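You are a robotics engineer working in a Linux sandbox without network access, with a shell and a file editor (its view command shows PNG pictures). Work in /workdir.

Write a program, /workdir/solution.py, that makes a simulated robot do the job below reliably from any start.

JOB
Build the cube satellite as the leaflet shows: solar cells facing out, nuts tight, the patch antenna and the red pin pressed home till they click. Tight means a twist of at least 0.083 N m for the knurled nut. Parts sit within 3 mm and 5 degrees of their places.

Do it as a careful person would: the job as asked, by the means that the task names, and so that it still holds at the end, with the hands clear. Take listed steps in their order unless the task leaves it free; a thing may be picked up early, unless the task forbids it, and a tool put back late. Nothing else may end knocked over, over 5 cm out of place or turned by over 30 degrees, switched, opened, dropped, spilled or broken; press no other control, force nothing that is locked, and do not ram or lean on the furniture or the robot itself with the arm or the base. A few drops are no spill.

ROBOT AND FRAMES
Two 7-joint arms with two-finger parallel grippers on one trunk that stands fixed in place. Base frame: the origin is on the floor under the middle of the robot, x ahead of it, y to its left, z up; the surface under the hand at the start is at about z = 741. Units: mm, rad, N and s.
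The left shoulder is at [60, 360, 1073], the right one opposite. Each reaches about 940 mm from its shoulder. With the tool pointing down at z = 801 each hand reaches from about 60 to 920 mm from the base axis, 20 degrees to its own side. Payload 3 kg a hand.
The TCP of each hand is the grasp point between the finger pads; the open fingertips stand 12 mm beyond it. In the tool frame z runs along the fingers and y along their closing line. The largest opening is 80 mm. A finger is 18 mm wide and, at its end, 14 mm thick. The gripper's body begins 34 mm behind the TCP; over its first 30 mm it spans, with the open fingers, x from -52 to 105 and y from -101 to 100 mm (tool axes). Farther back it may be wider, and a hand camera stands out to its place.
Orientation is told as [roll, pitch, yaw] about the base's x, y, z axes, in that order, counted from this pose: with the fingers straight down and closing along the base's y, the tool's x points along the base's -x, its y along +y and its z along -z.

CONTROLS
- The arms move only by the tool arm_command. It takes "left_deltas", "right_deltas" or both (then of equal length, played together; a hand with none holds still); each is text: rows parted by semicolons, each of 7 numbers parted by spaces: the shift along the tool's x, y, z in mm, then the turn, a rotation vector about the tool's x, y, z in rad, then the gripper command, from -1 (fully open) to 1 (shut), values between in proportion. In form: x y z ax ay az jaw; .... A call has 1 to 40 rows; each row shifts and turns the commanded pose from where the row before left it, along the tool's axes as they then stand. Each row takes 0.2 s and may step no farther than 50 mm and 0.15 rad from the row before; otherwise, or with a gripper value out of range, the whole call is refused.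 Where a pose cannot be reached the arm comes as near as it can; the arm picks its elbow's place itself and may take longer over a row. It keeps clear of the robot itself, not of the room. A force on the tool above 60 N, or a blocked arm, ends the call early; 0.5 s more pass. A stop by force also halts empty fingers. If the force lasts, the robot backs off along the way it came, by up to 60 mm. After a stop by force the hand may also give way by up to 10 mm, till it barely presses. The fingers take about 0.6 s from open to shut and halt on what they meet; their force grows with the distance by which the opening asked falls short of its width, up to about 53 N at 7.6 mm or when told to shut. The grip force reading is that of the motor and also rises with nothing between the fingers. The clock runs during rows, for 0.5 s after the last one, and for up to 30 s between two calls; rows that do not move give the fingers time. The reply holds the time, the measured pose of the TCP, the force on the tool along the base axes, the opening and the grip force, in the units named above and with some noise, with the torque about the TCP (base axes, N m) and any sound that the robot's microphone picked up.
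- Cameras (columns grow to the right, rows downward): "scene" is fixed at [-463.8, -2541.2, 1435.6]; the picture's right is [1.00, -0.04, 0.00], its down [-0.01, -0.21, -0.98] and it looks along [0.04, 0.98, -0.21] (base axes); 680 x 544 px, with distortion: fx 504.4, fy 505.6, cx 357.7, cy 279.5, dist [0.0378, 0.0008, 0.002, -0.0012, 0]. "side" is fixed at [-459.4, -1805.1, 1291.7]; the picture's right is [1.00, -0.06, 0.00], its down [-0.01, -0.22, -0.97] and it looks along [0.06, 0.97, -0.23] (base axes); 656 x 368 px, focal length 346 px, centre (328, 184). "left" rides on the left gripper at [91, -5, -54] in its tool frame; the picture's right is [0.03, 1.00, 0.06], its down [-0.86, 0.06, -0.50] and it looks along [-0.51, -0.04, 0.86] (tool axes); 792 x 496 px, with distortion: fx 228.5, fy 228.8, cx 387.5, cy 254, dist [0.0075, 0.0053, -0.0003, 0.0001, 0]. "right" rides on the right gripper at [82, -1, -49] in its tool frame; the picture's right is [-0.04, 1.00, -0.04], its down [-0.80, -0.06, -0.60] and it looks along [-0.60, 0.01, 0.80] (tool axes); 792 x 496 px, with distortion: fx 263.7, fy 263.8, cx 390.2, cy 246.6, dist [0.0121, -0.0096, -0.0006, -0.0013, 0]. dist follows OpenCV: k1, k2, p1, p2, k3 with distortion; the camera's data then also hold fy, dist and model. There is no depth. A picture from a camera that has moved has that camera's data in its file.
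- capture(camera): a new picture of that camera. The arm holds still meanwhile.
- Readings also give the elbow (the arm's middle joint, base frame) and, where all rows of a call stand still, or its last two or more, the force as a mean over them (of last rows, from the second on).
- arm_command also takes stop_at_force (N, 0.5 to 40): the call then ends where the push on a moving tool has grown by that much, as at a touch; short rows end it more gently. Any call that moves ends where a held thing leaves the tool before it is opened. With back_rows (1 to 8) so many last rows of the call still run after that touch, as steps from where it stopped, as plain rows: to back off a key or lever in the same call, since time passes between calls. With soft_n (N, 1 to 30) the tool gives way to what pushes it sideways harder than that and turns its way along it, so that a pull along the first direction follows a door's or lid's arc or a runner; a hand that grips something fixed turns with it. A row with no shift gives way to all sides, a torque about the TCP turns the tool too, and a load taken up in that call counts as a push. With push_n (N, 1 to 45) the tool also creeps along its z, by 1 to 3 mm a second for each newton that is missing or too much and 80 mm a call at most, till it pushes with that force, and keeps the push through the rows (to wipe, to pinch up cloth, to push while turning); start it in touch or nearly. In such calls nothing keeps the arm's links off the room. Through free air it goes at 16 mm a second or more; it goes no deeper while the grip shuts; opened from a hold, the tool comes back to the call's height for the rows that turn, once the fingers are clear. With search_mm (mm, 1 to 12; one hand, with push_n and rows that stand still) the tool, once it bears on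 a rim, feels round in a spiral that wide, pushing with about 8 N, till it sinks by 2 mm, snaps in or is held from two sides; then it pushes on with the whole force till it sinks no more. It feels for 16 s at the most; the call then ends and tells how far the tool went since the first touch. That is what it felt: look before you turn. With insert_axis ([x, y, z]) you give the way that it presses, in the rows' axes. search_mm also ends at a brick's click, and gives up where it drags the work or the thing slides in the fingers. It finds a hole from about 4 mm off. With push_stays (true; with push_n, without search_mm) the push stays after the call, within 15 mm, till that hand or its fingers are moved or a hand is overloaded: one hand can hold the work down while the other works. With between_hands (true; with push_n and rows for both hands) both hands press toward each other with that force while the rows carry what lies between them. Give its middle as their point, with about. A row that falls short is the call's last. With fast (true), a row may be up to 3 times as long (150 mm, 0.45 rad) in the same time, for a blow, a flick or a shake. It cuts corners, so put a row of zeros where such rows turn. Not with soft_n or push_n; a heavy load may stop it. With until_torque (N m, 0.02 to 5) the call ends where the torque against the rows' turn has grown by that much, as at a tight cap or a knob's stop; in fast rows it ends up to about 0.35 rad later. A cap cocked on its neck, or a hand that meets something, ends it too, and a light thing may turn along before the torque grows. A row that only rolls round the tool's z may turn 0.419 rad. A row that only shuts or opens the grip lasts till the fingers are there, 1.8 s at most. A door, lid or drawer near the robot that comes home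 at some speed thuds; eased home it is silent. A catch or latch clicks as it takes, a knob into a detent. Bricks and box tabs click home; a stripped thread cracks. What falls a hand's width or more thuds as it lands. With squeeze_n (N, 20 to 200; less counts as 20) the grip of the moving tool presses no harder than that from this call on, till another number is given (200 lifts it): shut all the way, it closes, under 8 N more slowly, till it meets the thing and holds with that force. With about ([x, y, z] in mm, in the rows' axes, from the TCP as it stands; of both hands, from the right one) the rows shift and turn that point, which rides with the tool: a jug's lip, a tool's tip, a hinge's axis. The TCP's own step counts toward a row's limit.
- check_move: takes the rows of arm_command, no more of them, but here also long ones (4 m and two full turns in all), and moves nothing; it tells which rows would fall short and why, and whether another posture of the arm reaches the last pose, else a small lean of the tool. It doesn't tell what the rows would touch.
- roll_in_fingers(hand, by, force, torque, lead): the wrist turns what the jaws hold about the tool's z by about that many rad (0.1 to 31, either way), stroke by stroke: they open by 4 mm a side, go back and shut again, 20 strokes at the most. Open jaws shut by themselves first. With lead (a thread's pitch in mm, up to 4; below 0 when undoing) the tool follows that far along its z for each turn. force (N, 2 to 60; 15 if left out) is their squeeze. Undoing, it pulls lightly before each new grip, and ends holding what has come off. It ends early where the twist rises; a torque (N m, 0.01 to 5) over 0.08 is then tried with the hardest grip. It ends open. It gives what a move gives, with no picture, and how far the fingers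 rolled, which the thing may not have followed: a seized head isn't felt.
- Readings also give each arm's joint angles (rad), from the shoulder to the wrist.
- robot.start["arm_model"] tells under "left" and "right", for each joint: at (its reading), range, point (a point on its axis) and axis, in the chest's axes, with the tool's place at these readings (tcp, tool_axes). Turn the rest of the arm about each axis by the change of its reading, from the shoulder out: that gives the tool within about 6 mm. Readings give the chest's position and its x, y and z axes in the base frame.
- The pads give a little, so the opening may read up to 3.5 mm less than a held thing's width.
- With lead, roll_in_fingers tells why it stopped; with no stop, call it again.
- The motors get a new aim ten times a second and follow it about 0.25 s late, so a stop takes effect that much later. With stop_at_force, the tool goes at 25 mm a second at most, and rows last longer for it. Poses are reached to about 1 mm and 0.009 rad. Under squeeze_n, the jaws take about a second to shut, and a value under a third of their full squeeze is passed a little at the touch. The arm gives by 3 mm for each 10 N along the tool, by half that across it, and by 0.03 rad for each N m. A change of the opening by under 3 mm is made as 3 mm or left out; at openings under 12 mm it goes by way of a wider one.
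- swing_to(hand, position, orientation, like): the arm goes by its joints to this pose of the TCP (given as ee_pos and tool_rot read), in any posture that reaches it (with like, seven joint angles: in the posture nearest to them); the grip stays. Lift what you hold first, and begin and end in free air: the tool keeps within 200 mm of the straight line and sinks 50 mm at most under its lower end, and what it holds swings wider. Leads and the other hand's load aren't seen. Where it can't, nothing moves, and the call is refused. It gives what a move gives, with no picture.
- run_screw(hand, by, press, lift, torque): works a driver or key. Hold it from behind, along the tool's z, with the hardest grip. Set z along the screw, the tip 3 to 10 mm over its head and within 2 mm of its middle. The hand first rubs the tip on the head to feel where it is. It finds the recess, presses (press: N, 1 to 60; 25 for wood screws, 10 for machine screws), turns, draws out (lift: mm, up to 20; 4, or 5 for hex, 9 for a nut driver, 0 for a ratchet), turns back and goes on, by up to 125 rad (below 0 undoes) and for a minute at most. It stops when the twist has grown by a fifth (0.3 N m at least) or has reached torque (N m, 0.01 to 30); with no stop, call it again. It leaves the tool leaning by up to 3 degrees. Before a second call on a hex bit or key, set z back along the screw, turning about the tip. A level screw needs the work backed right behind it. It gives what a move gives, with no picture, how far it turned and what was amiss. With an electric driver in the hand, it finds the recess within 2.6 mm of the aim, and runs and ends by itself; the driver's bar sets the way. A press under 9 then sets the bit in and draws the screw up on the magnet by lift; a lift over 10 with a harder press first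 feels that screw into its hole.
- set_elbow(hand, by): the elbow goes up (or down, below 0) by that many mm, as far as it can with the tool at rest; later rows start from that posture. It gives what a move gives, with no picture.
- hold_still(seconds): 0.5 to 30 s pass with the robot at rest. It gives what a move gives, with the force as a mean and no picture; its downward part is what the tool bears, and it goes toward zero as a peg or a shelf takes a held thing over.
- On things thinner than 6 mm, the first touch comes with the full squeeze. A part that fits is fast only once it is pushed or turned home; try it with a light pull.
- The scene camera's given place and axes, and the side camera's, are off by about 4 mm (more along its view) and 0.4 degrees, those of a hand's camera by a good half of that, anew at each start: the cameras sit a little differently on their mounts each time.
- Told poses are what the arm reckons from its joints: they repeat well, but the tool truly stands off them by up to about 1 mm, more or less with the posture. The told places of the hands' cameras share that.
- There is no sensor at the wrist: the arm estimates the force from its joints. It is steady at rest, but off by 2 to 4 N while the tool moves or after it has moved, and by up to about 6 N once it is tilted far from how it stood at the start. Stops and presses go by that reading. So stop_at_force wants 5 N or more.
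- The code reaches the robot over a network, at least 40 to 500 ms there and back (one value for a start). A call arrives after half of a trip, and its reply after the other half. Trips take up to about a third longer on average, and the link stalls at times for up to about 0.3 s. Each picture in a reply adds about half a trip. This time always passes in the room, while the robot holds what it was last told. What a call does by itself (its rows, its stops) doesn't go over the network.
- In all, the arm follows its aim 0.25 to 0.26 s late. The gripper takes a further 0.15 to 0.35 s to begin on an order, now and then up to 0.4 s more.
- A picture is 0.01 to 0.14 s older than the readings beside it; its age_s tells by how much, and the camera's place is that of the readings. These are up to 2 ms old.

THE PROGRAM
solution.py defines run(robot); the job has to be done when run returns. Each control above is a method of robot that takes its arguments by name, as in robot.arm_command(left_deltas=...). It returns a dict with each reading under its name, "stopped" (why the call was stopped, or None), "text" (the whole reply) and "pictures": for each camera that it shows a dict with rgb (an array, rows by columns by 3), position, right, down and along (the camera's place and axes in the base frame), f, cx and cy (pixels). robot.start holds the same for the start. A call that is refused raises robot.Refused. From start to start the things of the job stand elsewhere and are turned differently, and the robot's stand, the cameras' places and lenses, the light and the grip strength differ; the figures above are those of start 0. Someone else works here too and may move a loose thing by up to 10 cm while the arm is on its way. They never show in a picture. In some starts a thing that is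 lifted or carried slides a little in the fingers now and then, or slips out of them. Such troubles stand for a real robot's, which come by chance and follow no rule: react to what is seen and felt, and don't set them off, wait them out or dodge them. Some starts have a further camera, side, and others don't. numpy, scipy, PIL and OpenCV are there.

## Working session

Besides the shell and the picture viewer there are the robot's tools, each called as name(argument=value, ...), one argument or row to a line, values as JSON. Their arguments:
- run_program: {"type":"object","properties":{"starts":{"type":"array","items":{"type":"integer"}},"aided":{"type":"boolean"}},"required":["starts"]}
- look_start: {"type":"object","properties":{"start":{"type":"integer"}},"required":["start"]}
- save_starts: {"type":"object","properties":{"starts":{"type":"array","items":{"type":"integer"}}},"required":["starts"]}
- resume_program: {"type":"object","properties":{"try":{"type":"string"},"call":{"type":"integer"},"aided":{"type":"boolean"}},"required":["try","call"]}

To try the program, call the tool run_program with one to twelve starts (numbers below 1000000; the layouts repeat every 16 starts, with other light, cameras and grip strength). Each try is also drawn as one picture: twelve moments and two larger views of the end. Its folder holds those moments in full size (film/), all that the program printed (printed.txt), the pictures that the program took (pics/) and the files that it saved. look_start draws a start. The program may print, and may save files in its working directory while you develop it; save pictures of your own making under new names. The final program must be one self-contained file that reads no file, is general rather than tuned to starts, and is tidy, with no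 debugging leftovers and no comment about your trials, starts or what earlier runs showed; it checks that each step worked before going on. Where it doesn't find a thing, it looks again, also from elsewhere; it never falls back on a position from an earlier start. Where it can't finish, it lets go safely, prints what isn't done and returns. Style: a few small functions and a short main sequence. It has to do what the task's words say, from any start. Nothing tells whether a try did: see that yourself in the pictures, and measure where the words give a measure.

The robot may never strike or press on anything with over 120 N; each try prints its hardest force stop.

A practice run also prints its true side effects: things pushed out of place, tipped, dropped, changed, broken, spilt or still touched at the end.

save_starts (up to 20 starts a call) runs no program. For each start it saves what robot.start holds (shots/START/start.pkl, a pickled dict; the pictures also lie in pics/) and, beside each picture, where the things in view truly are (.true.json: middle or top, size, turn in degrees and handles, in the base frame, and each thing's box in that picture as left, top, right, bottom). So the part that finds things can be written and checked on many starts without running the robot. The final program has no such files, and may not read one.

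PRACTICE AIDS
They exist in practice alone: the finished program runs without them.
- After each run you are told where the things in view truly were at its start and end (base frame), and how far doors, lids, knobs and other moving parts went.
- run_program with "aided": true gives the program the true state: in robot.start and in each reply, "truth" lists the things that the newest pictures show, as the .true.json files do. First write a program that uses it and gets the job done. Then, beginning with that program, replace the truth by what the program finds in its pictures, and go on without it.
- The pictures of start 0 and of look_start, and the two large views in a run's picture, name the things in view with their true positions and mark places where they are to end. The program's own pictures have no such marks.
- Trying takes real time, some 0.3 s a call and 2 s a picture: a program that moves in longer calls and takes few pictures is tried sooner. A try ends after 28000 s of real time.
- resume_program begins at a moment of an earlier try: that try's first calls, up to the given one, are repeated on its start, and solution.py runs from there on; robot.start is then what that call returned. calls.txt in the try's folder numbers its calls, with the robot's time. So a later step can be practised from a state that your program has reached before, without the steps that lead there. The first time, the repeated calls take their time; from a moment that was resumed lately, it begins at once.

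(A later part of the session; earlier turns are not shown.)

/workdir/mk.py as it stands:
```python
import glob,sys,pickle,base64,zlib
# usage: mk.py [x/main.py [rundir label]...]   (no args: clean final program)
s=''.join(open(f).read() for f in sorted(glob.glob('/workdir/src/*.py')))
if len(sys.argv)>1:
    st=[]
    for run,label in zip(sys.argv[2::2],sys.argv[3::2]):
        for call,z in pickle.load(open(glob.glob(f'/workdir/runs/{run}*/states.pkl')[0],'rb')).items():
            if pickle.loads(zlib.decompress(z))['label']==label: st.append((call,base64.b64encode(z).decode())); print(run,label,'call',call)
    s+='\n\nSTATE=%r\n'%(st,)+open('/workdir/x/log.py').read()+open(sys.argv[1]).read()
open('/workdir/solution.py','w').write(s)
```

```bash
cd /workdir && cat src/f_find.py src/b_shape.py; sed -n 1,167p src/d_parts.py
```

```text
# ---------------------------------------------------------------- finding things in views from above

CELL = 2.0
GRID = np.stack(np.meshgrid(np.arange(420, 1060, CELL), np.arange(-680, 680, CELL), [0.0], indexing="ij"), -1)[:, :, 0]


def cells(points):
    """The grid's indices under the points."""
    index = np.rint((points[..., :2] - GRID[0, 0, :2]) / CELL).astype(int)
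    return tuple(np.moveaxis(np.clip(index, 0, np.array(GRID.shape[:2]) - 1), -1, 0))


def from_above(view, z):
    """The picture laid on the grid at that height, and how well it shows each cell."""
    uv = view.pixels(GRID + z * Z)
    sight = view.T[:3, 3] - GRID - z * Z
    weight = view.sample(uv, view.clear) * np.maximum(sight[..., 2], 0) ** 3 / norm(sight) ** 5
    return view.sample(uv), (1e5 * weight).astype(np.float32)


def stencil(kind, yaw, scale):
    """The kind's edges and coloured spots from above, to be laid over a grain and a colour map."""
    edges = kind.shape.edges
    edges = edges[(abs(edges[:, 2] - kind.level) < 7.5) & (abs(edges[:, 5]) < 0.7)]
    points = edges[:, :3] + edges[:, 9:] * np.cross(edges[:, 3:6], Z)
    half = int(scale * norm(points[:, :2]).max() / CELL) + 3
    image = np.zeros((2 * half + 1, 2 * half + 1, 3), np.float32)
    copies = kind.turns[0] // kind.turns[1]
    for k in range(copies):
        R = spin(yaw + 2 * np.pi * k / kind.turns[0])[:2, :2]
        twice = 2 * np.arctan2(*(edges[:, 3:5] @ R.T).T) + np.pi
        for places, values in ((points[:, :2], np.c_[np.cos(twice), np.sin(twice), 0 * twice]), (kind.spots, Z)):
            index = np.rint(scale * places @ R.T / CELL).astype(int) + half
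            np.add.at(image, tuple(index.T), values / len(places) / copies)
    return cv2.GaussianBlur(image, (0, 0), 0.5)


def likely_poses(kind, views, floor, scale, number, allowed=True):
    """The poses on the floor, with their scores, in which the kind's outline and colour match best."""
    total, weights = 0, 1e-3
    for view in views:
        image, weight = from_above(view, floor + scale * kind.level)
        total = total + weight[..., None] * np.dstack([grain_of(image), kind.colour(*cv2.split(image))])
        weights = weights + weight[..., None]
    maps = cv2.split((total / weights).astype(np.float32))
    period = 2 * np.pi / kind.turns[0]
    yaws = np.linspace(0, period, int(period * norm(kind.shape.edges[:, :2]).mean() / 3) + 1, endpoint=False)
    scores = []
    for yaw in yaws:
        a, b, colour = (cv2.filter2D(m, -1, s) for m, s in zip(maps, cv2.split(stencil(kind, yaw, scale))))
        scores.append((a + b) * np.minimum(colour, 0.7) * allowed)
    score, best = np.max(scores, 0), np.argmax(scores, 0)
    peaks = np.argwhere((score == ndimage.maximum_filter(score, 5)) & (score > 0.4 * score.max()) & (score > 0.005))
    found = [(score[i, j], pose(GRID[i, j] + floor * Z, yaws[best[i, j]] * Z)) for i, j in peaks]
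    return sorted(found, key=lambda one: -one[0])[:number]


def best_views(views, point, number=3):
    def merit(view):
        sight = view.T[:3, 3] - point
        return view.sees(point + 25 * np.array([X, Y, -X, -Y, 0 * Z])).mean() * sight[2] ** 3 / norm(sight) ** 5
    return sorted(views, key=merit)[-number:]


def is_seen(thing, views, others=()):
    """Whether the thing fits the views together or, since these may disagree by some mm, clearly fits them one by one."""
    alone = (fit(thing, [view], STANDING, NEAR, others).support for view in best_views(views, thing.T[:3, 3]))
    return thing.support > SEEN or np.median([*alone]) > SEEN + 0.1


def colour_share(thing, views, others):
    """How many of the thing's spots show its colour, in the view that shows most."""
    kind = thing.kind
    points = thing.at(np.c_[kind.spots, np.full(len(kind.spots), kind.level)])
    shares = [kind.colour(*view.sample(view.pixels(points)[None])[0].T)[view.sees(points, others)] for view in views]
    return max(share.sum() / max(len(share), 1) for share in shares)


def panel_in_slot(panel, view, others):
    """The panel as it is seen to stand along its slot, to lean and to face."""
    tries = []
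    for x, lean in product(np.arange(-42, 43, 1.5), (-0.025, 0, 0.025)):
        one = replace(panel, T=panel.T @ shift(x) @ spin(lean, X))
        face = view.sample(view.pixels(one.at(lattice((-20, 0, 20), [0], (60, 70, 80))))[None])[0]
        one.T = one.T @ QUARTERS[2 * int(PANEL.colour(*face.T).mean() > 0.5)]
        tries.append(fit(one, [view], (2, 0.5, 0.3, 0.02, 1e-4, 0.01, 1e-5), NEAR, others, panel.T[:3, :3]))
    return best_of(tries)


def footprint(things, margin):
    mask = np.zeros(GRID.shape[:2], np.uint8)
    for thing in things:
        corners = cells(thing.at(thing.shape.corners))
        cv2.fillConvexPoly(mask, cv2.convexHull(np.int32(corners).T[:, ::-1].copy()), 1)
    return distance_to(mask) <= margin


def distance_to(mask):
    return CELL * cv2.distanceTransform((mask == 0).astype(np.uint8), cv2.DIST_L2, 5).clip(0, 1e3)


def bare_mat(views, table):
    """The cells in which the table's blue mat is seen, and the cells of the whole mat."""
    seen, weights = 0, 1e-3
    for view in views:
        image, weight = from_above(view, table)
        light = image.sum(2) + 1
        hue = image / light[..., None]
        bluish = (weight > 0.1 * weight.max()) & (hue[..., 2] > 1.15 * hue[..., 0])
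        if bluish.sum() > 2000:
            mat = np.median(hue[bluish], 0)
            alike = (norm(hue - mat) < 0.5 * norm(mat - 1 / 3)) & (light > 0.55 * np.median(light[bluish]))
            seen, weights = seen + weight * alike, weights + weight
    bare = ndimage.binary_opening(seen / weights > 0.2, iterations=2)
    labels, _ = ndimage.label(bare)
    bare &= np.bincount(labels.ravel())[labels] > 3000
    outline = cv2.convexHull(np.int32(np.argwhere(bare)[:, ::-1]))
    return bare, cv2.fillConvexPoly(np.zeros(bare.shape, np.uint8), outline, 1) > 0


# ---------------------------------------------------------------- shapes as edges and solid boxes

class Shape:
    """Edge samples (point, tangent, side seen from, outline radius) and boxes that hide things."""

    def __init__(self, pitch=2.5):
        self.pitch, self.edges, self.boxes = pitch, np.zeros((0, 10)), np.zeros((0, 2, 3))

    def add(self, points, tangent, side, radius=0.0):
        columns = [np.broadcast_to(c, points.shape) for c in (points, tangent, side)]
        self.edges = np.vstack([self.edges, np.hstack(columns + [np.full((len(points), 1), radius)])])
        return self

    def line(self, a, b, side=0.0, radius=0.0):
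        a, b = np.array(a, float), np.array(b, float)
        n = max(1, round(norm(b - a) / self.pitch))
        return self.add(a + np.outer((np.arange(n) + 0.5) / n, b - a), unit(b - a), side, radius)

    def ring(self, x, y, z, r, side=0):
        """A level circle: all of it, or only its near (side 1) or far (side -1) half as seen."""
        angle = np.linspace(0, 2 * np.pi, max(12, 2 * round(np.pi * r / self.pitch)), endpoint=False)
        out = np.outer(np.cos(angle), X) + np.outer(np.sin(angle), Y)
        return self.add([x, y, z] + r * out, np.cross(Z, out), side * out)

    def rect(self, xs, ys, z, side=0):
        for sign, x, y in zip((-1, 1), sorted(xs), sorted(ys)):
            self.line((x, ys[0], z), (x, ys[1], z), side * sign * X)
            self.line((xs[0], y, z), (xs[1], y, z), side * sign * Y)
        return self

    def solid(self, xs, ys, zs):
        self.boxes = np.concatenate([self.boxes, [np.sort([xs, ys, zs]).T]])
        return self

    def box(self, xs, ys, zs, plain=False):
        """A plain box has no visible edge between its top and its sides."""
        for x in xs:
            for y in ys:
                self.line((x, y, zs[0]), (x, y, zs[1]))
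        return self.rect(xs, ys, zs[1], -plain).rect(xs, ys, zs[0], 1).solid(xs, ys, zs)

    def barrel(self, x, y, r, zs):
        for side in (-r, r):
            self.line((x, y, zs[0]), (x, y, zs[1]), radius=side)
        return self.solid((x - 0.7 * r, x + 0.7 * r), (y - 0.7 * r, y + 0.7 * r), zs)

    def drum(self, x, y, r, zs, plain=False):
        return self.ring(x, y, zs[1], r, -plain).ring(x, y, zs[0], r, 1).barrel(x, y, r, zs)

    def join(self, other, T=np.eye(4), edges=True):
        """Takes in another shape; its boxes stay along the axes."""
        if edges:
            e = other.edges
            turned = (e[:, 3:9].reshape(-1, 2, 3) @ T[:3, :3].T).reshape(-1, 6)
            self.edges = np.vstack([self.edges, np.hstack([apply(T, e[:, :3]), turned, e[:, 9:]])])
        middles, halves = apply(T, other.boxes.mean(1)), np.ptp(other.boxes, axis=1) @ T[:3, :3].T ** 2 / 2
        self.boxes = np.concatenate([self.boxes, np.stack([middles - halves, middles + halves], 1)])
        return self

    @property
    def corners(self):
        return self.boxes[:, np.indices((2, 2, 2)).reshape(3, -1).T, [0, 1, 2]].reshape(-1, 3)

    @cached_property
    def radius(self):
        return norm(self.corners[:, :2]).max()

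    def hides(self, points, eye):
        """Which points lie behind a box, as seen from the eye (all in the shape's own axes)."""
        with np.errstate(divide="ignore", invalid="ignore"):
            t = (self.boxes[None] + [[0.15], [-0.15]] - points[:, None, None]) / (eye - points)[:, None, None]
        enter, leave = t.min(2).max(2), t.max(2).min(2)
        return ((enter < leave) & (leave > 0) & (enter < 1)).any(1)


def hand_shape(opening):
    """The hand in tool axes, a little oversize."""
    hand = Shape().solid((-34, 31), (-104, 104), (-125, -35))
    for side in (-1, 1):
        inner = side * (opening / 2 - 1.5)
        hand.solid((-11, 11), (inner, inner + side * 19), (-12, 13))
        hand.solid((-13, 13), (inner + side * 2, inner + side * 31), (-40, -8))
    return hand


def lattice(xs, ys, zs):
    return np.stack(np.meshgrid(xs, ys, zs), -1).reshape(-1, 3).astype(float)


@lru_cache
def hand_skin(opening):
    """Points on the fingers, the hand, its camera and the wrist, in tool axes."""
    finger = lattice(np.linspace(-9, 9, 6), np.linspace(0, 1, 7), np.linspace(-32, 12, 12))
    finger[:, 1] = opening / 2 + finger[:, 1] * (14 + 0.45 * np.maximum(-4 - finger[:, 2], 0))
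    across, middle = np.linspace(-101, 101, 52), range(-32, 33, 4)
    return np.vstack([finger, finger * [1, -1, 1], lattice(middle, across, [-34]), lattice(range(36, 113, 4), middle, [-34]),
                      lattice([-32, 32], across, range(-106, -34, 8)), lattice(range(-53, -32, 4), middle, [-45]),
                      lattice([-53], middle, range(-101, -45, 8)), lattice([-60, 60], range(-48, 49, 8), range(-250, -100, 12))])


# ---------------------------------------------------------------- the kit at its nominal size, each part as it lies

RODS = np.array([(-33, 30), (33, 34), (-33, -30), (33, -26)], float)
ROD_TIP, RAIL_TOP = 128.0, 120.7
SLOTS = [shift(0, y, 4.6) for y in (-31, 4, 39, 73)]
QUARTERS = [spin(k * np.pi / 2) for k in range(4)]


def on_side(height, middle=0.0):
    """Tips an upright part over, so that its axis lies along x at that height."""
    return shift(z=height) @ spin(np.pi / 2, Y) @ shift(z=-middle)


def frame_shape():
    frame = Shape(3).box((-64.4, 64.4), (-64.4, 64.4), (0, 6.8)).rect((-50, 50), (-50, 50), 16.1)
    frame.solid((-50, 50), (-50, 50), (6.8, 16.1)).join(Shape(1.5).box((-23.7, 23.7), (37.3, 42.2), (16.1, 20.3), True))
    rail = Shape(1).solid((42, 50), (42, 50), (16.1, RAIL_TOP - 8))
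    for span in (41.4, 44.6), (44.6, 49.8):
        rail.rect(span, span, RAIL_TOP).solid(span, span, (16.1, RAIL_TOP))
    for quarter, (x, y) in zip(QUARTERS, RODS):
        frame.join(rail, quarter).join(Shape(1.5).drum(x, y, 4.25, (16.1, 20.3), True))
        frame.barrel(x, y, 1.8, (20.3, ROD_TIP - 3)).solid((x - 1, x + 1), (y - 1, y + 1), (ROD_TIP - 3, ROD_TIP))
    return frame


def plate_shape(half, notch, zs, plain):
    side = Shape(2).solid((0, half), (-notch, notch), zs)
    for z, seen in zip(zs, (1, -plain)):
        side.line((half, -notch, z), (half, notch, z), seen * X)
        for sign in (-1, 1):
            side.line((notch, sign * notch, z), (half, sign * notch, z), seen * sign * Y)
    plate = Shape(1.2)
    for quarter in QUARTERS:
        plate.join(side, quarter)
    return plate


def board_shape(header):
    board = plate_shape(44, 40, (0, 1.8), True).join(Shape(2).box((-23.9, 23.9), (37.3, 42.5), (1.8, header), True))
    for x, y in RODS:
        board.ring(x, y, 2, 4.65).ring(x, y, 2, 2.25)
    return board


def battery_shape():
    cells = Shape(2).barrel(-9.5, 12.3, 9.4, (-30, 30)).barrel(9.5, 12.3, 9.4, (-30, 30))
    holder = Shape(2).rect((-19.8, 19.8), (-30.9, 30.9), 1.8, 1).solid((-19.8, 19.8), (-30.9, 30.9), (1.8, 11))
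    return board_shape(29.3).join(cells, spin(np.pi / 2, X)).join(holder)


def chip_shape(header, x, y, plain):
    return board_shape(header).join(Shape(2).box((-x, x), (-y, y), (1.8, 15.5), plain))


def deck_shape():
    deck = plate_shape(50, 40.9, (26.9, 30.4), False).join(Shape(2).drum(0, 0, 21.2, (30.4, 41.6)))
    deck.rect((-2.85, 2.85), (-2.85, 2.85), 48.9).solid((-2.85, 2.85), (-2.85, 2.85), (41.6, 48.9))
    deck.drum(0, -36, 5.9, (30.4, 35.9)).ring(0, -36, 35.9, 3.7)
    for x, y in RODS:
        deck.ring(x, y, 30.4, 2.2).solid((x - 4, x + 4), (y - 4, y + 4), (0, 27))
    return deck


def spacer_shape():
    spacer = Shape(1.5).solid((-3, 3), (-26, 26), (0, 23.6))
    for side in (-1, 1):
        spacer.ring(0, 30 * side, 27.6, 5).ring(0, 30 * side, 27, 2.35).line((3 * side, -24, 23.6), (3 * side, 24, 23.6))
        spacer.solid((-4, 4), (26 * side, 34 * side), (0, 27))
    return spacer


def lying_spacer_shape():
    upright = Shape(1.5).solid((-3, 3), (-26, 26), (4, 23.6))
    for y, z in (-30, 4), (30, 23.6):
        upright.barrel(0, y, 4.9, (0, 27.6)).ring(0, y, 0, 4.9).ring(0, y, 27.6, 4.9).line((-3, -25, z), (-3, 25, z))
    return Shape().join(upright, on_side(5, 13.8))


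def panel_shape():
    flat = Shape(2).solid((-43, 43), (0.9, 92.8), (-1, 1)).line((-27, 87.3, 1), (27, 87.3, 1), Z)
    for side, y in (-1, 1), (1, 92.7):
        flat.line((35.7 * side, 15, 1), (35.7 * side, 79, 1), Z).line((35.7 * side, 79, 1), (27.4 * side, 87.3, 1), Z)
        for radius in (-1, 1):
            flat.line((42.9 * side, 2, 0), (42.9 * side, 92, 0), radius=radius).line((-42, y, 0), (42, y, 0), radius=radius)
    return Shape().join(flat, spin(np.pi / 2, X))


def rack_shape(emptied):
    rack = Shape(3).box((-49.8, 49.8), (-90, 90), (0, 4.3), True).solid((-30, 30), (-50, 90), (4.3, 24.3))
    for slot in SLOTS[:emptied]:
        rack.join(Shape(6).line((-30, -0.5, 19.7), (30, -0.5, 19.7)).line((-30, 2.5, 19.7), (30, 2.5, 19.7)), slot)
    for slot in SLOTS[emptied:]:
        rack.join(Shape().solid((-46, 46), (-4, 4), (0, 94)), slot)
    return rack.join(Shape(1.5).ring(0, -74.6, 24.3, 8.9).ring(0, -74.6, 24.3, 2.7).solid((-6, 6), (-81, -68), (0, 24)))


def nut_shape():
    shank = Shape(2).ring(0, 0, 0, 4.8, 1).barrel(0, 0, 4.8, (0, 7.3))
    return Shape(1).ring(0, 0, 16.8, 7.5).ring(0, 0, 16.8, 2.2).solid((-6, 6), (-6, 6), (7.3, 16.8)).join(shank)


def upturned_nut_shape():
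    return Shape(1).drum(0, 0, 7.6, (0, 9.5)).ring(0, 0, 16.8, 4.8).ring(0, 0, 16.8, 2.4).barrel(0, 0, 4.8, (9.5, 16.8))


def lying_nut_shape():
    upright = Shape(1).ring(0, 0, 0, 4.8).barrel(0, 0, 4.8, (0, 7.3)).drum(0, 0, 7.8, (7.3, 16.8))
    return Shape().join(upright, on_side(7.7, 9))


def patch_shape():
    return Shape(1.5).box((-12.5, 12.5), (-12.5, 12.5), (0, 11.8))


def pin_shape():
    upright = Shape(1).barrel(0, 0, 2.2, (5, 20)).barrel(0, 0, 7, (-20.5, 2.5))
    return Shape().join(upright.ring(0, 0, -21.3, 6.5).ring(0, 0, 3.9, 6.5), on_side(7))


def above(value, limit):
    """A soft value > limit."""
    return np.clip(0.5 + (value / (limit + 1e-3) - 1) / 0.2, 0, 1)


def gold(r, g, b):
    return above(r, 1.35 * b) * above(g, 1.2 * b) * above(g, 0.55 * r)


def tinted(channel, lead):
    """The test for colours in which this channel is that many times as strong as each of the others."""
    return lambda *rgb: above(rgb[channel], lead * np.maximum(rgb[channel - 1], rgb[channel - 2]))


def grey(r, g, b):
    return above(np.minimum(np.minimum(r, g), b) + 5, 0.75 * np.maximum(np.maximum(r, g), b))


def white(r, g, b):
    return grey(r, g, b) * above(g, 85)


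def spots(xs, ys):
    return np.array([(x, y) for x in xs for y in ys], float)


@dataclass(eq=False)
class Kind:
    """level: height of the outline to look for. turns: how often in a turn that outline repeats, and the part itself.

    spots: places at that level which have the colour. grips: (x, y, height of the fingertips, yaw, width).
    fall: for a part that has fallen over, its usual axes in those in which it lies.
    """
    name: str
    count: int
    shape: Shape
    level: float
    turns: tuple
    colour: callable
    spots: np.ndarray
    grips: list
    fall: np.ndarray = field(default_factory=pose)


RED, GREEN, BLUE = range(3)
ACROSS = np.pi / 2
```

```bash
cd /workdir && python3 mk.py && python3 -c "import solution" && cp solution.py clean_050.py && awk 'length>130' solution.py | wc -l && wc -l solution.py
```

```text
1
1770 solution.py
```

run_program(
  starts=[134,135,136,137],
  aided=false,
)

```text
start 134: the program ran to its end; ended at 1774 s after 713 calls; force stops 0; side effects: none; picture: runs/050_start134/film.png
truly, at the start (base frame, mm): satellite frame middle [688.0, 39.0, 809.0], turned -88.0 degrees; battery board middle [886.0, 323.0, 767.0], turned -74.0 degrees; spacer bar middle [830.0, -350.0, 767.0], turned 102.0 degrees; spacer bar middle [809.0, -387.0, 767.0], turned 66.0 degrees; computer board middle [889.0, 186.0, 767.0], turned -55.0 degrees; spacer bar middle [782.0, -433.0, 767.0], turned -88.0 degrees; spacer bar middle [805.0, -471.0, 767.0], turned -55.0 degrees; radio board middle [747.0, 202.0, 761.0], turned -33.0 degrees; antenna deck middle [764.0, 367.0, 776.0], turned -2.0 degrees; solar panel middle [715.0, -170.0, 798.0], turned -94.0 degrees; solar panel middle [747.0,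 -172.0, 798.0], turned -94.0 degrees; solar panel middle [780.0, -174.0, 798.0], turned -94.0 degrees; solar panel middle [812.0, -177.0, 798.0], turned -94.0 degrees; knurled nut middle [762.0, -332.0, 762.0], turned -23.0 degrees; knurled nut middle [750.0, -363.0, 762.0], turned 69.0 degrees; knurled nut middle [737.0, -391.0, 762.0], turned 107.0 degrees
truly, at the end (base frame, mm): satellite frame middle [681.0, 15.0, 809.0], turned -107.0 degrees; battery board middle [681.0, 15.0, 784.0], turned -107.0 degrees; spacer bar middle [675.0, -16.0, 812.0], turned -107.0 degrees; spacer bar middle [676.0, -16.0, 785.0], turned -107.0 degrees; computer board middle [681.0, 15.0, 811.0], turned -107.0 degrees; spacer bar middle [690.0, 44.0, 785.0], turned 72.0 degrees; spacer bar middle [691.0, 44.0, 812.0], turned 73.0 degrees; radio board middle [682.0, 15.0, 833.0], turned -108.0 degrees; antenna deck middle [681.0, 15.0, 850.0], turned -107.0 degrees; solar panel middle [639.0, 28.0, 809.0], turned -107.0 degrees; solar panel middle [668.0, -27.0, 809.0], turned -17.0 degrees; solar panel middle [694.0, 56.0, 809.0], turned 163.0 degrees; solar panel middle [722.0, 2.0, 809.0], turned 73.0 degrees; knurled nut middle [649.0, -7.0, 863.0], turned 65.0 degrees; knurled nut middle [664.0, 52.0, 863.0], turned -171.0 degrees; knurled nut middle [702.0, -24.0, 863.0], turned -157.0 degrees
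Trouble: a thing slipped from the fingers
Trouble: the knurled nut is not where it was expected

start 135: the program ran to its end; ended at 1974 s after 800 calls; force stops 0; side effects: none; picture: runs/050_start135/film.png
truly, at the start (base frame, mm): satellite frame middle [631.0, -86.0, 799.0], turned 95.0 degrees; battery board middle [661.0, 323.0, 756.0], turned -1.0 degrees; spacer bar middle [772.0, -315.0, 756.0], turned -109.0 degrees; spacer bar middle [741.0, -334.0, 756.0], turned 54.0 degrees; computer board middle [814.0, 192.0, 756.0], turned 31.0 degrees; spacer bar middle [749.0, -372.0, 756.0], turned 87.0 degrees; spacer bar middle [734.0, -421.0, 756.0], turned 50.0 degrees; radio board middle [684.0, 164.0, 750.0], turned -176.0 degrees; antenna deck middle [790.0, 310.0, 765.0], turned 59.0 degrees; solar panel middle [816.0, -54.0, 787.0], turned -108.0 degrees; solar panel middle [847.0, -64.0, 787.0], turned -108.0 degrees; solar panel middle [878.0, -74.0, 787.0], turned -108.0 degrees; solar panel middle [910.0, -84.0, 787.0], turned -108.0 degrees; knurled nut middle [695.0, -298.0, 751.0], turned -40.0 degrees; knurled nut middle [669.0, -309.0, 751.0], turned -7.0 degrees; knurled nut middle [689.0, -363.0, 751.0], turned 106.0 degrees
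truly, at the end (base frame, mm): satellite frame middle [651.0, -31.0, 799.0], turned 79.0 degrees; battery board middle [650.0, -31.0, 773.0], turned 79.0 degrees; spacer bar middle [653.0, 0.0, 802.0], turned -101.0 degrees; computer board middle [650.0, -31.0, 801.0], turned 79.0 degrees; radio board middle [651.0, -31.0, 823.0], turned 79.0 degrees; antenna deck middle [651.0, -31.0, 840.0], turned 79.0 degrees; solar panel middle [659.0, 12.0, 799.0], turned 169.0 degrees; solar panel middle [607.0, -23.0, 799.0], turned -101.0 degrees; solar panel middle [643.0, -74.0, 799.0], turned -11.0 degrees; solar panel middle [694.0, -39.0, 799.0], turned 79.0 degrees; knurled nut middle [681.0, -5.0, 854.0], turned 11.0 degrees; knurled nut middle [617.0, -56.0, 854.0], turned -3.0 degrees; knurled nut middle [673.0, -67.0, 854.0], turned 106.0 degrees; knurled nut middle [625.0, 6.0, 854.0], turned 142.0 degrees; patch antenna middle [651.0, -31.0, 864.0], turned -11.0 degrees; safety pin middle [684.0, -37.0, 856.0], turned -48.0 degrees
Trouble: the antenna deck is not where it was expected
Trouble: a thing slipped from the fingers
Trouble: the frame is not where it was expected

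start 136: the program ran to its end; ended at 2049 s after 773 calls; force stops 0; side effects: none; picture: runs/050_start136/film.png
truly, at the start (base frame, mm): satellite frame middle [786.0, 24.0, 803.0], turned 88.0 degrees; battery board middle [777.0, 228.0, 758.0], turned 73.0 degrees; spacer bar middle [801.0, -257.0, 757.0], turned -72.0 degrees; spacer bar middle [798.0, -313.0, 757.0], turned 105.0 degrees; computer board middle [663.0, 411.0, 758.0], turned 68.0 degrees; spacer bar middle [765.0, -348.0, 757.0], turned 90.0 degrees; spacer bar middle [795.0, -393.0, 757.0], turned 80.0 degrees; radio board middle [627.0, 267.0, 751.0], turned 145.0 degrees; antenna deck middle [806.0, 380.0, 768.0], turned -101.0 degrees; solar panel middle [803.0, -131.0, 791.0], turned -69.0 degrees; solar panel middle [836.0, -119.0, 791.0], turned -69.0 degrees; solar panel middle [868.0, -107.0, 791.0], turned -69.0 degrees; solar panel middle [900.0, -94.0, 791.0], turned -69.0 degrees; knurled nut middle [730.0, -256.0, 752.0], turned 71.0 degrees; knurled nut middle [734.0, -292.0, 752.0], turned 123.0 degrees; knurled nut middle [707.0, -333.0, 752.0], turned -35.0 degrees
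truly, at the end (base frame, mm): satellite frame middle [654.0, 53.0, 803.0], turned 117.0 degrees; battery board middle [655.0, 54.0, 776.0], turned 117.0 degrees; spacer bar middle [636.0, 80.0, 807.0], turned -63.0 degrees; spacer bar middle [636.0, 80.0, 777.0], turned 117.0 degrees; computer board middle [655.0, 53.0, 805.0], turned 117.0 degrees; spacer bar middle [670.0, 24.0, 807.0], turned 117.0 degrees; spacer bar middle [669.0, 24.0, 777.0], turned 118.0 degrees; radio board middle [655.0, 53.0, 828.0], turned 117.0 degrees; antenna deck middle [655.0, 53.0, 847.0], turned 117.0 degrees; solar panel middle [696.0, 74.0, 803.0], turned 117.0 degrees; solar panel middle [633.0, 95.0, 803.0], turned -153.0 degrees; solar panel middle [676.0, 12.0, 803.0], turned 27.0 degrees; solar panel middle [613.0, 32.0, 803.0], turned -63.0 degrees; knurled nut middle [696.0, 38.0, 861.0], turned 61.0 degrees; knurled nut middle [662.0, 94.0, 861.0], turned 93.0 degrees; knurled nut middle [609.0, 67.0, 861.0], turned -52.0 degrees

start 137: the program ran to its end; ended at 2097 s after 830 calls; force stops 0; side effects: none; picture: runs/050_start137/film.png
truly, at the start (base frame, mm): satellite frame middle [668.0, -30.0, 799.0], turned -138.0 degrees; battery board middle [821.0, 232.0, 754.0], turned 103.0 degrees; spacer bar middle [851.0, -318.0, 753.0], turned 110.0 degrees; spacer bar middle [865.0, -360.0, 753.0], turned 91.0 degrees; computer board middle [688.0, 375.0, 754.0], turned -58.0 degrees; spacer bar middle [830.0, -399.0, 753.0], turned 89.0 degrees; spacer bar middle [822.0, -445.0, 753.0], turned 123.0 degrees; radio board middle [692.0, 229.0, 747.0], turned -86.0 degrees; antenna deck middle [846.0, 389.0, 764.0], turned -55.0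 degrees; solar panel middle [804.0, -186.0, 787.0], turned -98.0 degrees; solar panel middle [839.0, -191.0, 787.0], turned -98.0 degrees; solar panel middle [873.0, -196.0, 787.0], turned -98.0 degrees; solar panel middle [907.0, -200.0, 787.0], turned -98.0 degrees; knurled nut middle [796.0, -293.0, 748.0], turned -28.0 degrees; knurled nut middle [767.0, -350.0, 748.0], turned 14.0 degrees; knurled nut middle [774.0, -399.0, 748.0], turned -45.0 degrees
truly, at the end (base frame, mm): satellite frame middle [668.0, -30.0, 799.0], turned -139.0 degrees; battery board middle [668.0, -30.0, 772.0], turned -139.0 degrees; spacer bar middle [693.0, -8.0, 802.0], turned 41.0 degrees; spacer bar middle [646.0, -54.0, 802.0], turned 41.0 degrees; spacer bar middle [646.0, -55.0, 773.0], turned -139.0 degrees; radio board middle [668.0, -29.0, 824.0], turned -139.0 degrees; antenna deck middle [668.0, -30.0, 842.0], turned -139.0 degrees; solar panel middle [638.0, 6.0, 798.0], turned -139.0 degrees; solar panel middle [633.0, -60.0, 799.0], turned -49.0 degrees; solar panel middle [699.0, -65.0, 798.0], turned 41.0 degrees; solar panel middle [703.0, 1.0, 799.0], turned 131.0 degrees; knurled nut middle [627.0, -32.0, 857.0], turned 126.0 degrees; knurled nut middle [666.0, -77.0, 857.0], turned 166.0 degrees; knurled nut middle [673.0, 14.0, 857.0], turned 119.0 degrees; knurled nut middle [712.0, -31.0, 857.0], turned -102.0 degrees; patch antenna middle [668.0, -30.0, 867.0], turned 40.0 degrees
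Trouble: the red pin is not where it was expected
```

```bash
cd /workdir; cat > fin.py <<'E'
# fin.py RUN : end views of the tries of a run (large view crop + last hand picture)
import sys,glob,cv2,numpy as np
rows=[]
for d in sorted(glob.glob(f'runs/{sys.argv[1]}_*')):
    f=cv2.imread(d+'/film.png')[600:,70:570]; last=sorted(glob.glob(d+'/film/*.png'))[-1]; e=cv2.imread(last)
    p=sorted(glob.glob(d+'/pics/*_[lr]*.png'),key=lambda s:int(s.split('/')[-1].split('_')[0]))[-1]; h=cv2.resize(cv2.imread(p)[::-1,::-1],(560,350))
    H,W=e.shape[:2]; e=cv2.resize(e[int(.36*H):int(.86*H),int(.42*W):int(.92*W)],(440,350),interpolation=cv2.INTER_CUBIC)
    r=np.hstack([cv2.resize(f,(438,350)),e,h]); cv2.putText(r,d[-3:],(8,24),0,.8,(0,0,255),2); rows.append(r)
cv2.imwrite('v/t.png',np.vstack(rows))
E
python3 fin.py 050
```

```text
(no output)
```

View /workdir/v/t.png

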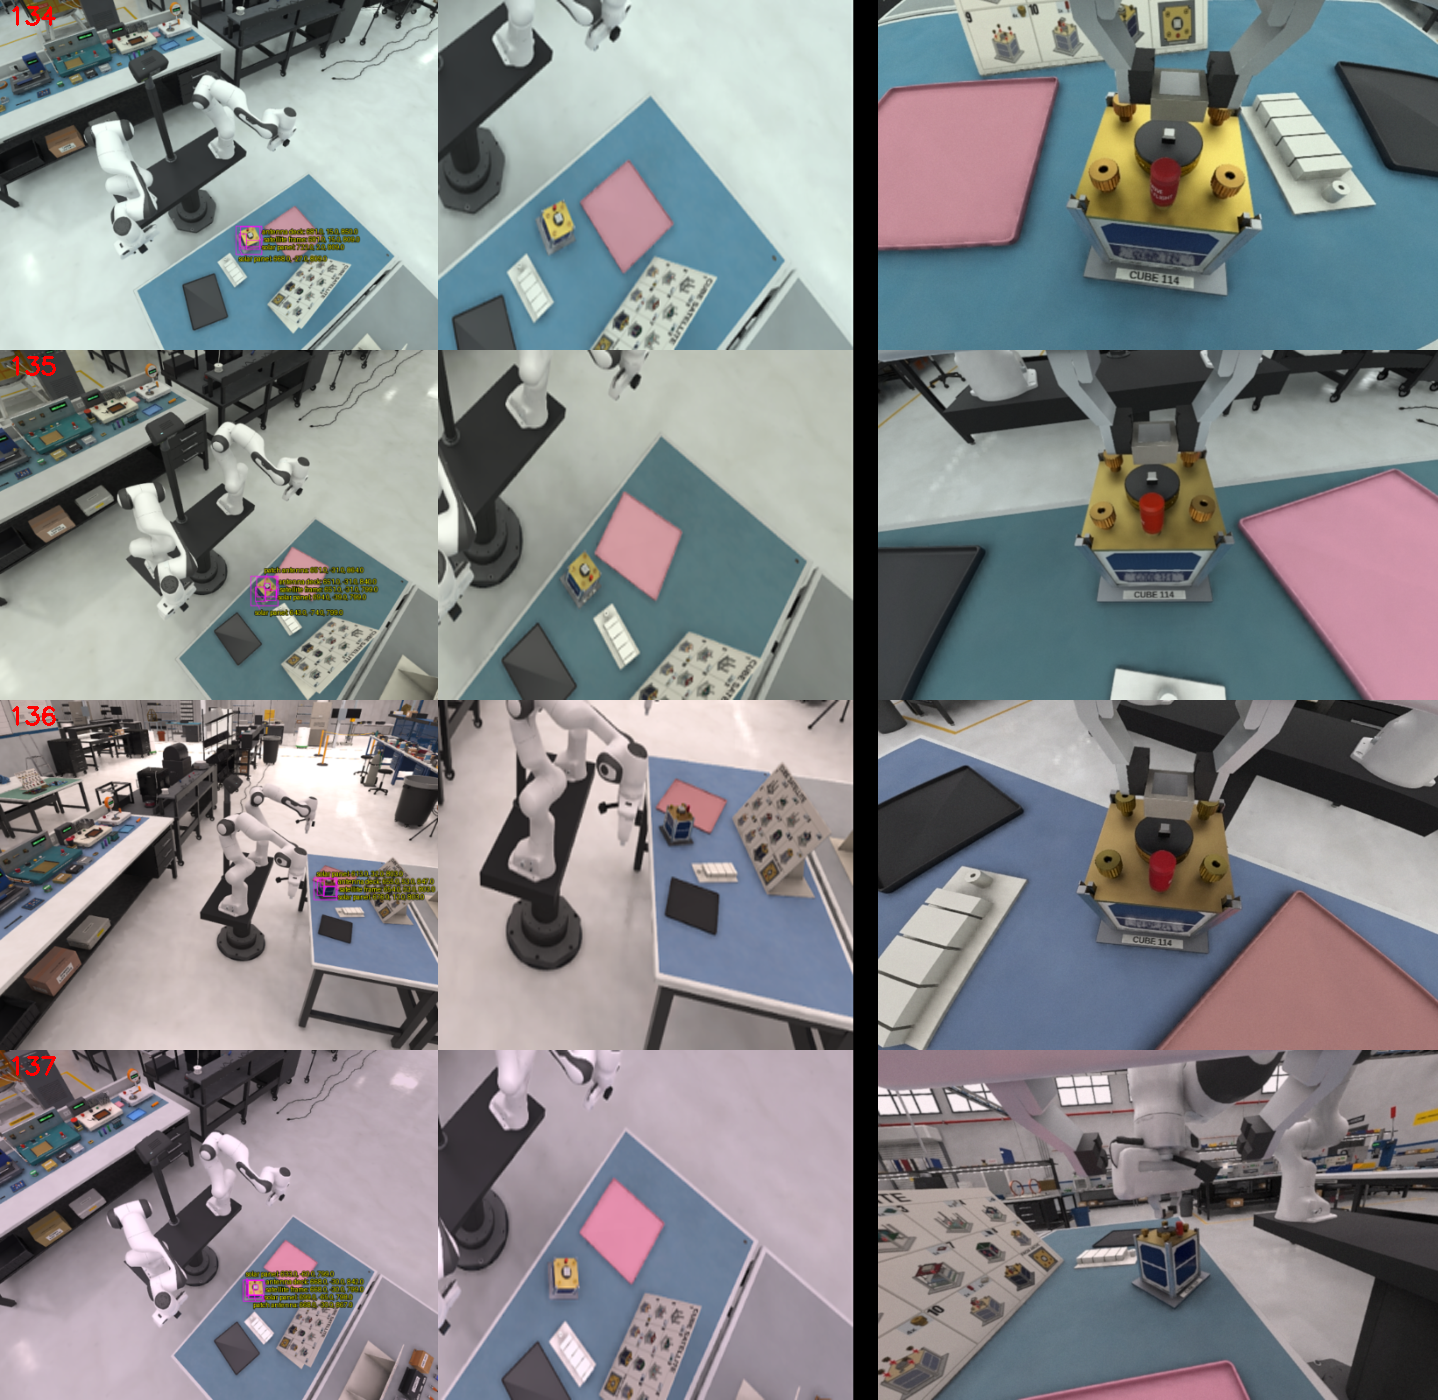

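```bash
cd /workdir; cmp solution.py clean_050.py
```

```text
(no output)
```

run_program(
  starts=[138,139,140,141],
  aided=false,
)

```text
start 138: the program ran to its end; ended at 2181 s after 760 calls; force stops 0; side effects: none; picture: runs/051_start138/film.png
truly, at the start (base frame, mm): satellite frame middle [717.0, 72.0, 796.0], turned -101.0 degrees; battery board middle [780.0, 251.0, 751.0], turned -86.0 degrees; spacer bar middle [857.0, -320.0, 751.0], turned -123.0 degrees; spacer bar middle [834.0, -350.0, 751.0], turned -122.0 degrees; computer board middle [692.0, 400.0, 751.0], turned 179.0 degrees; spacer bar middle [811.0, -393.0, 751.0], turned -126.0 degrees; spacer bar middle [772.0, -408.0, 751.0], turned 59.0 degrees; radio board middle [643.0, 295.0, 745.0], turned -98.0 degrees; antenna deck middle [829.0, 391.0, 761.0], turned 132.0 degrees; solar panel middle [723.0, -111.0, 784.0], turned -92.0 degrees; solar panel middle [757.0, -112.0, 784.0], turned -92.0 degrees; solar panel middle [792.0, -113.0, 784.0], turned -92.0 degrees; solar panel middle [827.0, -114.0, 784.0], turned -92.0 degrees; knurled nut middle [777.0, -273.0, 745.0], turned 1.0 degrees; knurled nut middle [766.0, -300.0, 745.0], turned -43.0 degrees; knurled nut middle [740.0, -325.0, 745.0], turned -89.0 degrees
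truly, at the end (base frame, mm): satellite frame middle [653.0, 58.0, 796.0], turned -93.0 degrees; battery board middle [653.0, 57.0, 769.0], turned -93.0 degrees; spacer bar middle [655.0, 24.0, 800.0], turned 87.0 degrees; spacer bar middle [655.0, 90.0, 800.0], turned 87.0 degrees; computer board middle [653.0, 57.0, 799.0], turned -93.0 degrees; spacer bar middle [655.0, 24.0, 770.0], turned 87.0 degrees; spacer bar middle [655.0, 90.0, 770.0], turned -94.0 degrees; radio board middle [654.0, 57.0, 822.0], turned -93.0 degrees; antenna deck middle [653.0, 58.0, 840.0], turned -93.0 degrees; solar panel middle [607.0, 60.0, 796.0], turned -93.0 degrees; solar panel middle [651.0, 11.0, 796.0], turned -3.0 degrees; solar panel middle [655.0, 104.0, 796.0], turned 177.0 degrees; solar panel middle [699.0, 55.0, 796.0], turned 87.0 degrees; knurled nut middle [626.0, 26.0, 855.0], turned 16.0 degrees; knurled nut middle [625.0, 92.0, 855.0], turned -9.0 degrees; knurled nut middle [685.0, 23.0, 855.0], turned -96.0 degrees
Trouble: the red pin is not where it was expected

start 139: the program ran to its end; ended at 1965 s after 810 calls; force stops 0; side effects: none; picture: runs/051_start139/film.png
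truly, at the start (base frame, mm): satellite frame middle [695.0, 53.0, 813.0], turned -28.0 degrees; battery board middle [675.0, 418.0, 768.0], turned 26.0 degrees; spacer bar middle [828.0, -247.0, 767.0], turned 86.0 degrees; spacer bar middle [860.0, -290.0, 767.0], turned -98.0 degrees; computer board middle [823.0, 264.0, 768.0], turned 37.0 degrees; spacer bar middle [851.0, -328.0, 767.0], turned -89.0 degrees; spacer bar middle [868.0, -370.0, 767.0], turned -113.0 degrees; radio board middle [686.0, 281.0, 761.0], turned -168.0 degrees; antenna deck middle [840.0, 411.0, 778.0], turned -49.0 degrees; solar panel middle [713.0, -125.0, 801.0], turned -88.0 degrees; solar panel middle [748.0, -124.0, 801.0], turned -88.0 degrees; solar panel middle [783.0, -123.0, 801.0], turned -88.0 degrees; solar panel middle [818.0, -121.0, 801.0], turned -88.0 degrees; knurled nut middle [766.0, -266.0, 761.0], turned -64.0 degrees; knurled nut middle [783.0, -302.0, 761.0], turned 151.0 degrees; knurled nut middle [775.0, -340.0, 761.0], turned -162.0 degrees
truly, at the end (base frame, mm): satellite frame middle [660.0, 39.0, 813.0], turned -3.0 degrees; battery board middle [660.0, 39.0, 786.0], turned -3.0 degrees; spacer bar middle [693.0, 42.0, 817.0], turned -3.0 degrees; spacer bar middle [693.0, 41.0, 787.0], turned -2.0 degrees; computer board middle [660.0, 39.0, 815.0], turned -3.0 degrees; spacer bar middle [627.0, 41.0, 787.0], turned -3.0 degrees; spacer bar middle [627.0, 41.0, 817.0], turned -3.0 degrees; radio board middle [660.0, 39.0, 839.0], turned -3.0 degrees; antenna deck middle [660.0, 39.0, 857.0], turned -3.0 degrees; solar panel middle [657.0, -8.0, 813.0], turned -3.0 degrees; solar panel middle [662.0, 86.0, 813.0], turned 177.0 degrees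; solar panel middle [613.0, 41.0, 813.0], turned -93.0 degrees; solar panel middle [707.0, 37.0, 813.0], turned 87.0 degrees; knurled nut middle [694.0, 72.0, 872.0], turned -99.0 degrees; knurled nut middle [692.0, 12.0, 871.0], turned 105.0 degrees; knurled nut middle [626.0, 11.0, 872.0], turned 163.0 degrees
Trouble: the patch antenna does not go in

start 140: the program ran to its end; ended at 2139 s after 845 calls; force stops 0; side effects: none; picture: runs/051_start140/film.png
truly, at the start (base frame, mm): satellite frame middle [700.0, 77.0, 800.0], turned 110.0 degrees; battery board middle [750.0, 293.0, 756.0], turned -90.0 degrees; spacer bar middle [813.0, -236.0, 755.0], turned 102.0 degrees; spacer bar middle [858.0, -269.0, 755.0], turned 82.0 degrees; computer board middle [626.0, 449.0, 756.0], turned -60.0 degrees; spacer bar middle [843.0, -319.0, 755.0], turned 126.0 degrees; spacer bar middle [869.0, -365.0, 755.0], turned 118.0 degrees; radio board middle [604.0, 320.0, 749.0], turned 113.0 degrees; antenna deck middle [757.0, 460.0, 765.0], turned 153.0 degrees; solar panel middle [763.0, -67.0, 788.0], turned -98.0 degrees; solar panel middle [797.0, -72.0, 788.0], turned -98.0 degrees; solar panel middle [832.0, -76.0, 788.0], turned -98.0 degrees; solar panel middle [866.0, -81.0, 788.0], turned -98.0 degrees; knurled nut middle [760.0, -252.0, 749.0], turned 16.0 degrees; knurled nut middle [796.0, -302.0, 749.0], turned 113.0 degrees; knurled nut middle [794.0, -331.0, 749.0], turned 59.0 degrees
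truly, at the end (base frame, mm): satellite frame middle [602.0, 143.0, 800.0], turned 95.0 degrees; battery board middle [602.0, 142.0, 773.0], turned 95.0 degrees; spacer bar middle [605.0, 110.0, 774.0], turned 95.0 degrees; spacer bar middle [606.0, 110.0, 804.0], turned 95.0 degrees; computer board middle [603.0, 143.0, 803.0], turned 95.0 degrees; spacer bar middle [596.0, 175.0, 804.0], turned 96.0 degrees; radio board middle [603.0, 143.0, 826.0], turned 95.0 degrees; antenna deck middle [603.0, 143.0, 844.0], turned 95.0 degrees; solar panel middle [599.0, 189.0, 800.0], turned -175.0 degrees; solar panel middle [556.0, 139.0, 800.0], turned -85.0 degrees; solar panel middle [607.0, 96.0, 800.0], turned 5.0 degrees; solar panel middle [649.0, 147.0, 800.0], turned 95.0 degrees; knurled nut middle [576.0, 108.0, 858.0], turned -62.0 degrees; knurled nut middle [625.0, 178.0, 858.0], turned 24.0 degrees; knurled nut middle [566.0, 172.0, 858.0], turned -23.0 degrees; knurled nut middle [635.0, 113.0, 858.0], turned 43.0 degrees
Trouble: the patch antenna is not where it was expected

start 141: the program ran to its end; ended at 2105 s after 797 calls; force stops 0; side effects: none; picture: runs/051_start141/film.png
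truly, at the start (base frame, mm): satellite frame middle [630.0, -12.0, 794.0], turned -15.0 degrees; battery board middle [851.0, 212.0, 750.0], turned 99.0 degrees; spacer bar middle [789.0, -276.0, 749.0], turned 89.0 degrees; spacer bar middle [833.0, -306.0, 749.0], turned 101.0 degrees; computer board middle [708.0, 383.0, 750.0], turned -80.0 degrees; spacer bar middle [835.0, -357.0, 749.0], turned 118.0 degrees; spacer bar middle [834.0, -399.0, 749.0], turned -85.0 degrees; radio board middle [703.0, 221.0, 744.0], turned 138.0 degrees; antenna deck middle [857.0, 358.0, 760.0], turned 153.0 degrees; solar panel middle [798.0, -150.0, 783.0], turned -60.0 degrees; solar panel middle [828.0, -133.0, 783.0], turned -60.0 degrees; solar panel middle [858.0, -115.0, 783.0], turned -60.0 degrees; solar panel middle [886.0, -99.0, 783.0], turned -60.0 degrees; knurled nut middle [728.0, -277.0, 744.0], turned -3.0 degrees; knurled nut middle [727.0, -367.0, 744.0], turned -163.0 degrees; knurled nut middle [752.0, -407.0, 744.0], turned 170.0 degrees
truly, at the end (base frame, mm): satellite frame middle [689.0, 32.0, 794.0], turned -21.0 degrees; battery board middle [689.0, 32.0, 768.0], turned -21.0 degrees; spacer bar middle [720.0, 23.0, 798.0], turned -22.0 degrees; spacer bar middle [721.0, 24.0, 769.0], turned 159.0 degrees; computer board middle [689.0, 32.0, 797.0], turned -21.0 degrees; spacer bar middle [659.0, 43.0, 798.0], turned 159.0 degrees; spacer bar middle [659.0, 43.0, 769.0], turned -21.0 degrees; radio board middle [690.0, 32.0, 819.0], turned -21.0 degrees; antenna deck middle [689.0, 32.0, 837.0], turned -21.0 degrees; solar panel middle [673.0, -11.0, 794.0], turned -21.0 degrees; solar panel middle [732.0, 15.0, 794.0], turned 69.0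 degrees; solar panel middle [706.0, 74.0, 794.0], turned 159.0 degrees; solar panel middle [646.0, 48.0, 794.0], turned -111.0 degrees; knurled nut middle [731.0, 51.0, 851.0], turned -101.0 degrees; knurled nut middle [670.0, 71.0, 851.0], turned 103.0 degrees; knurled nut middle [649.0, 16.0, 851.0], turned 67.0 degrees
```

```bash
cd /workdir; python3 fin.py 051
```

```text
(no output)
```

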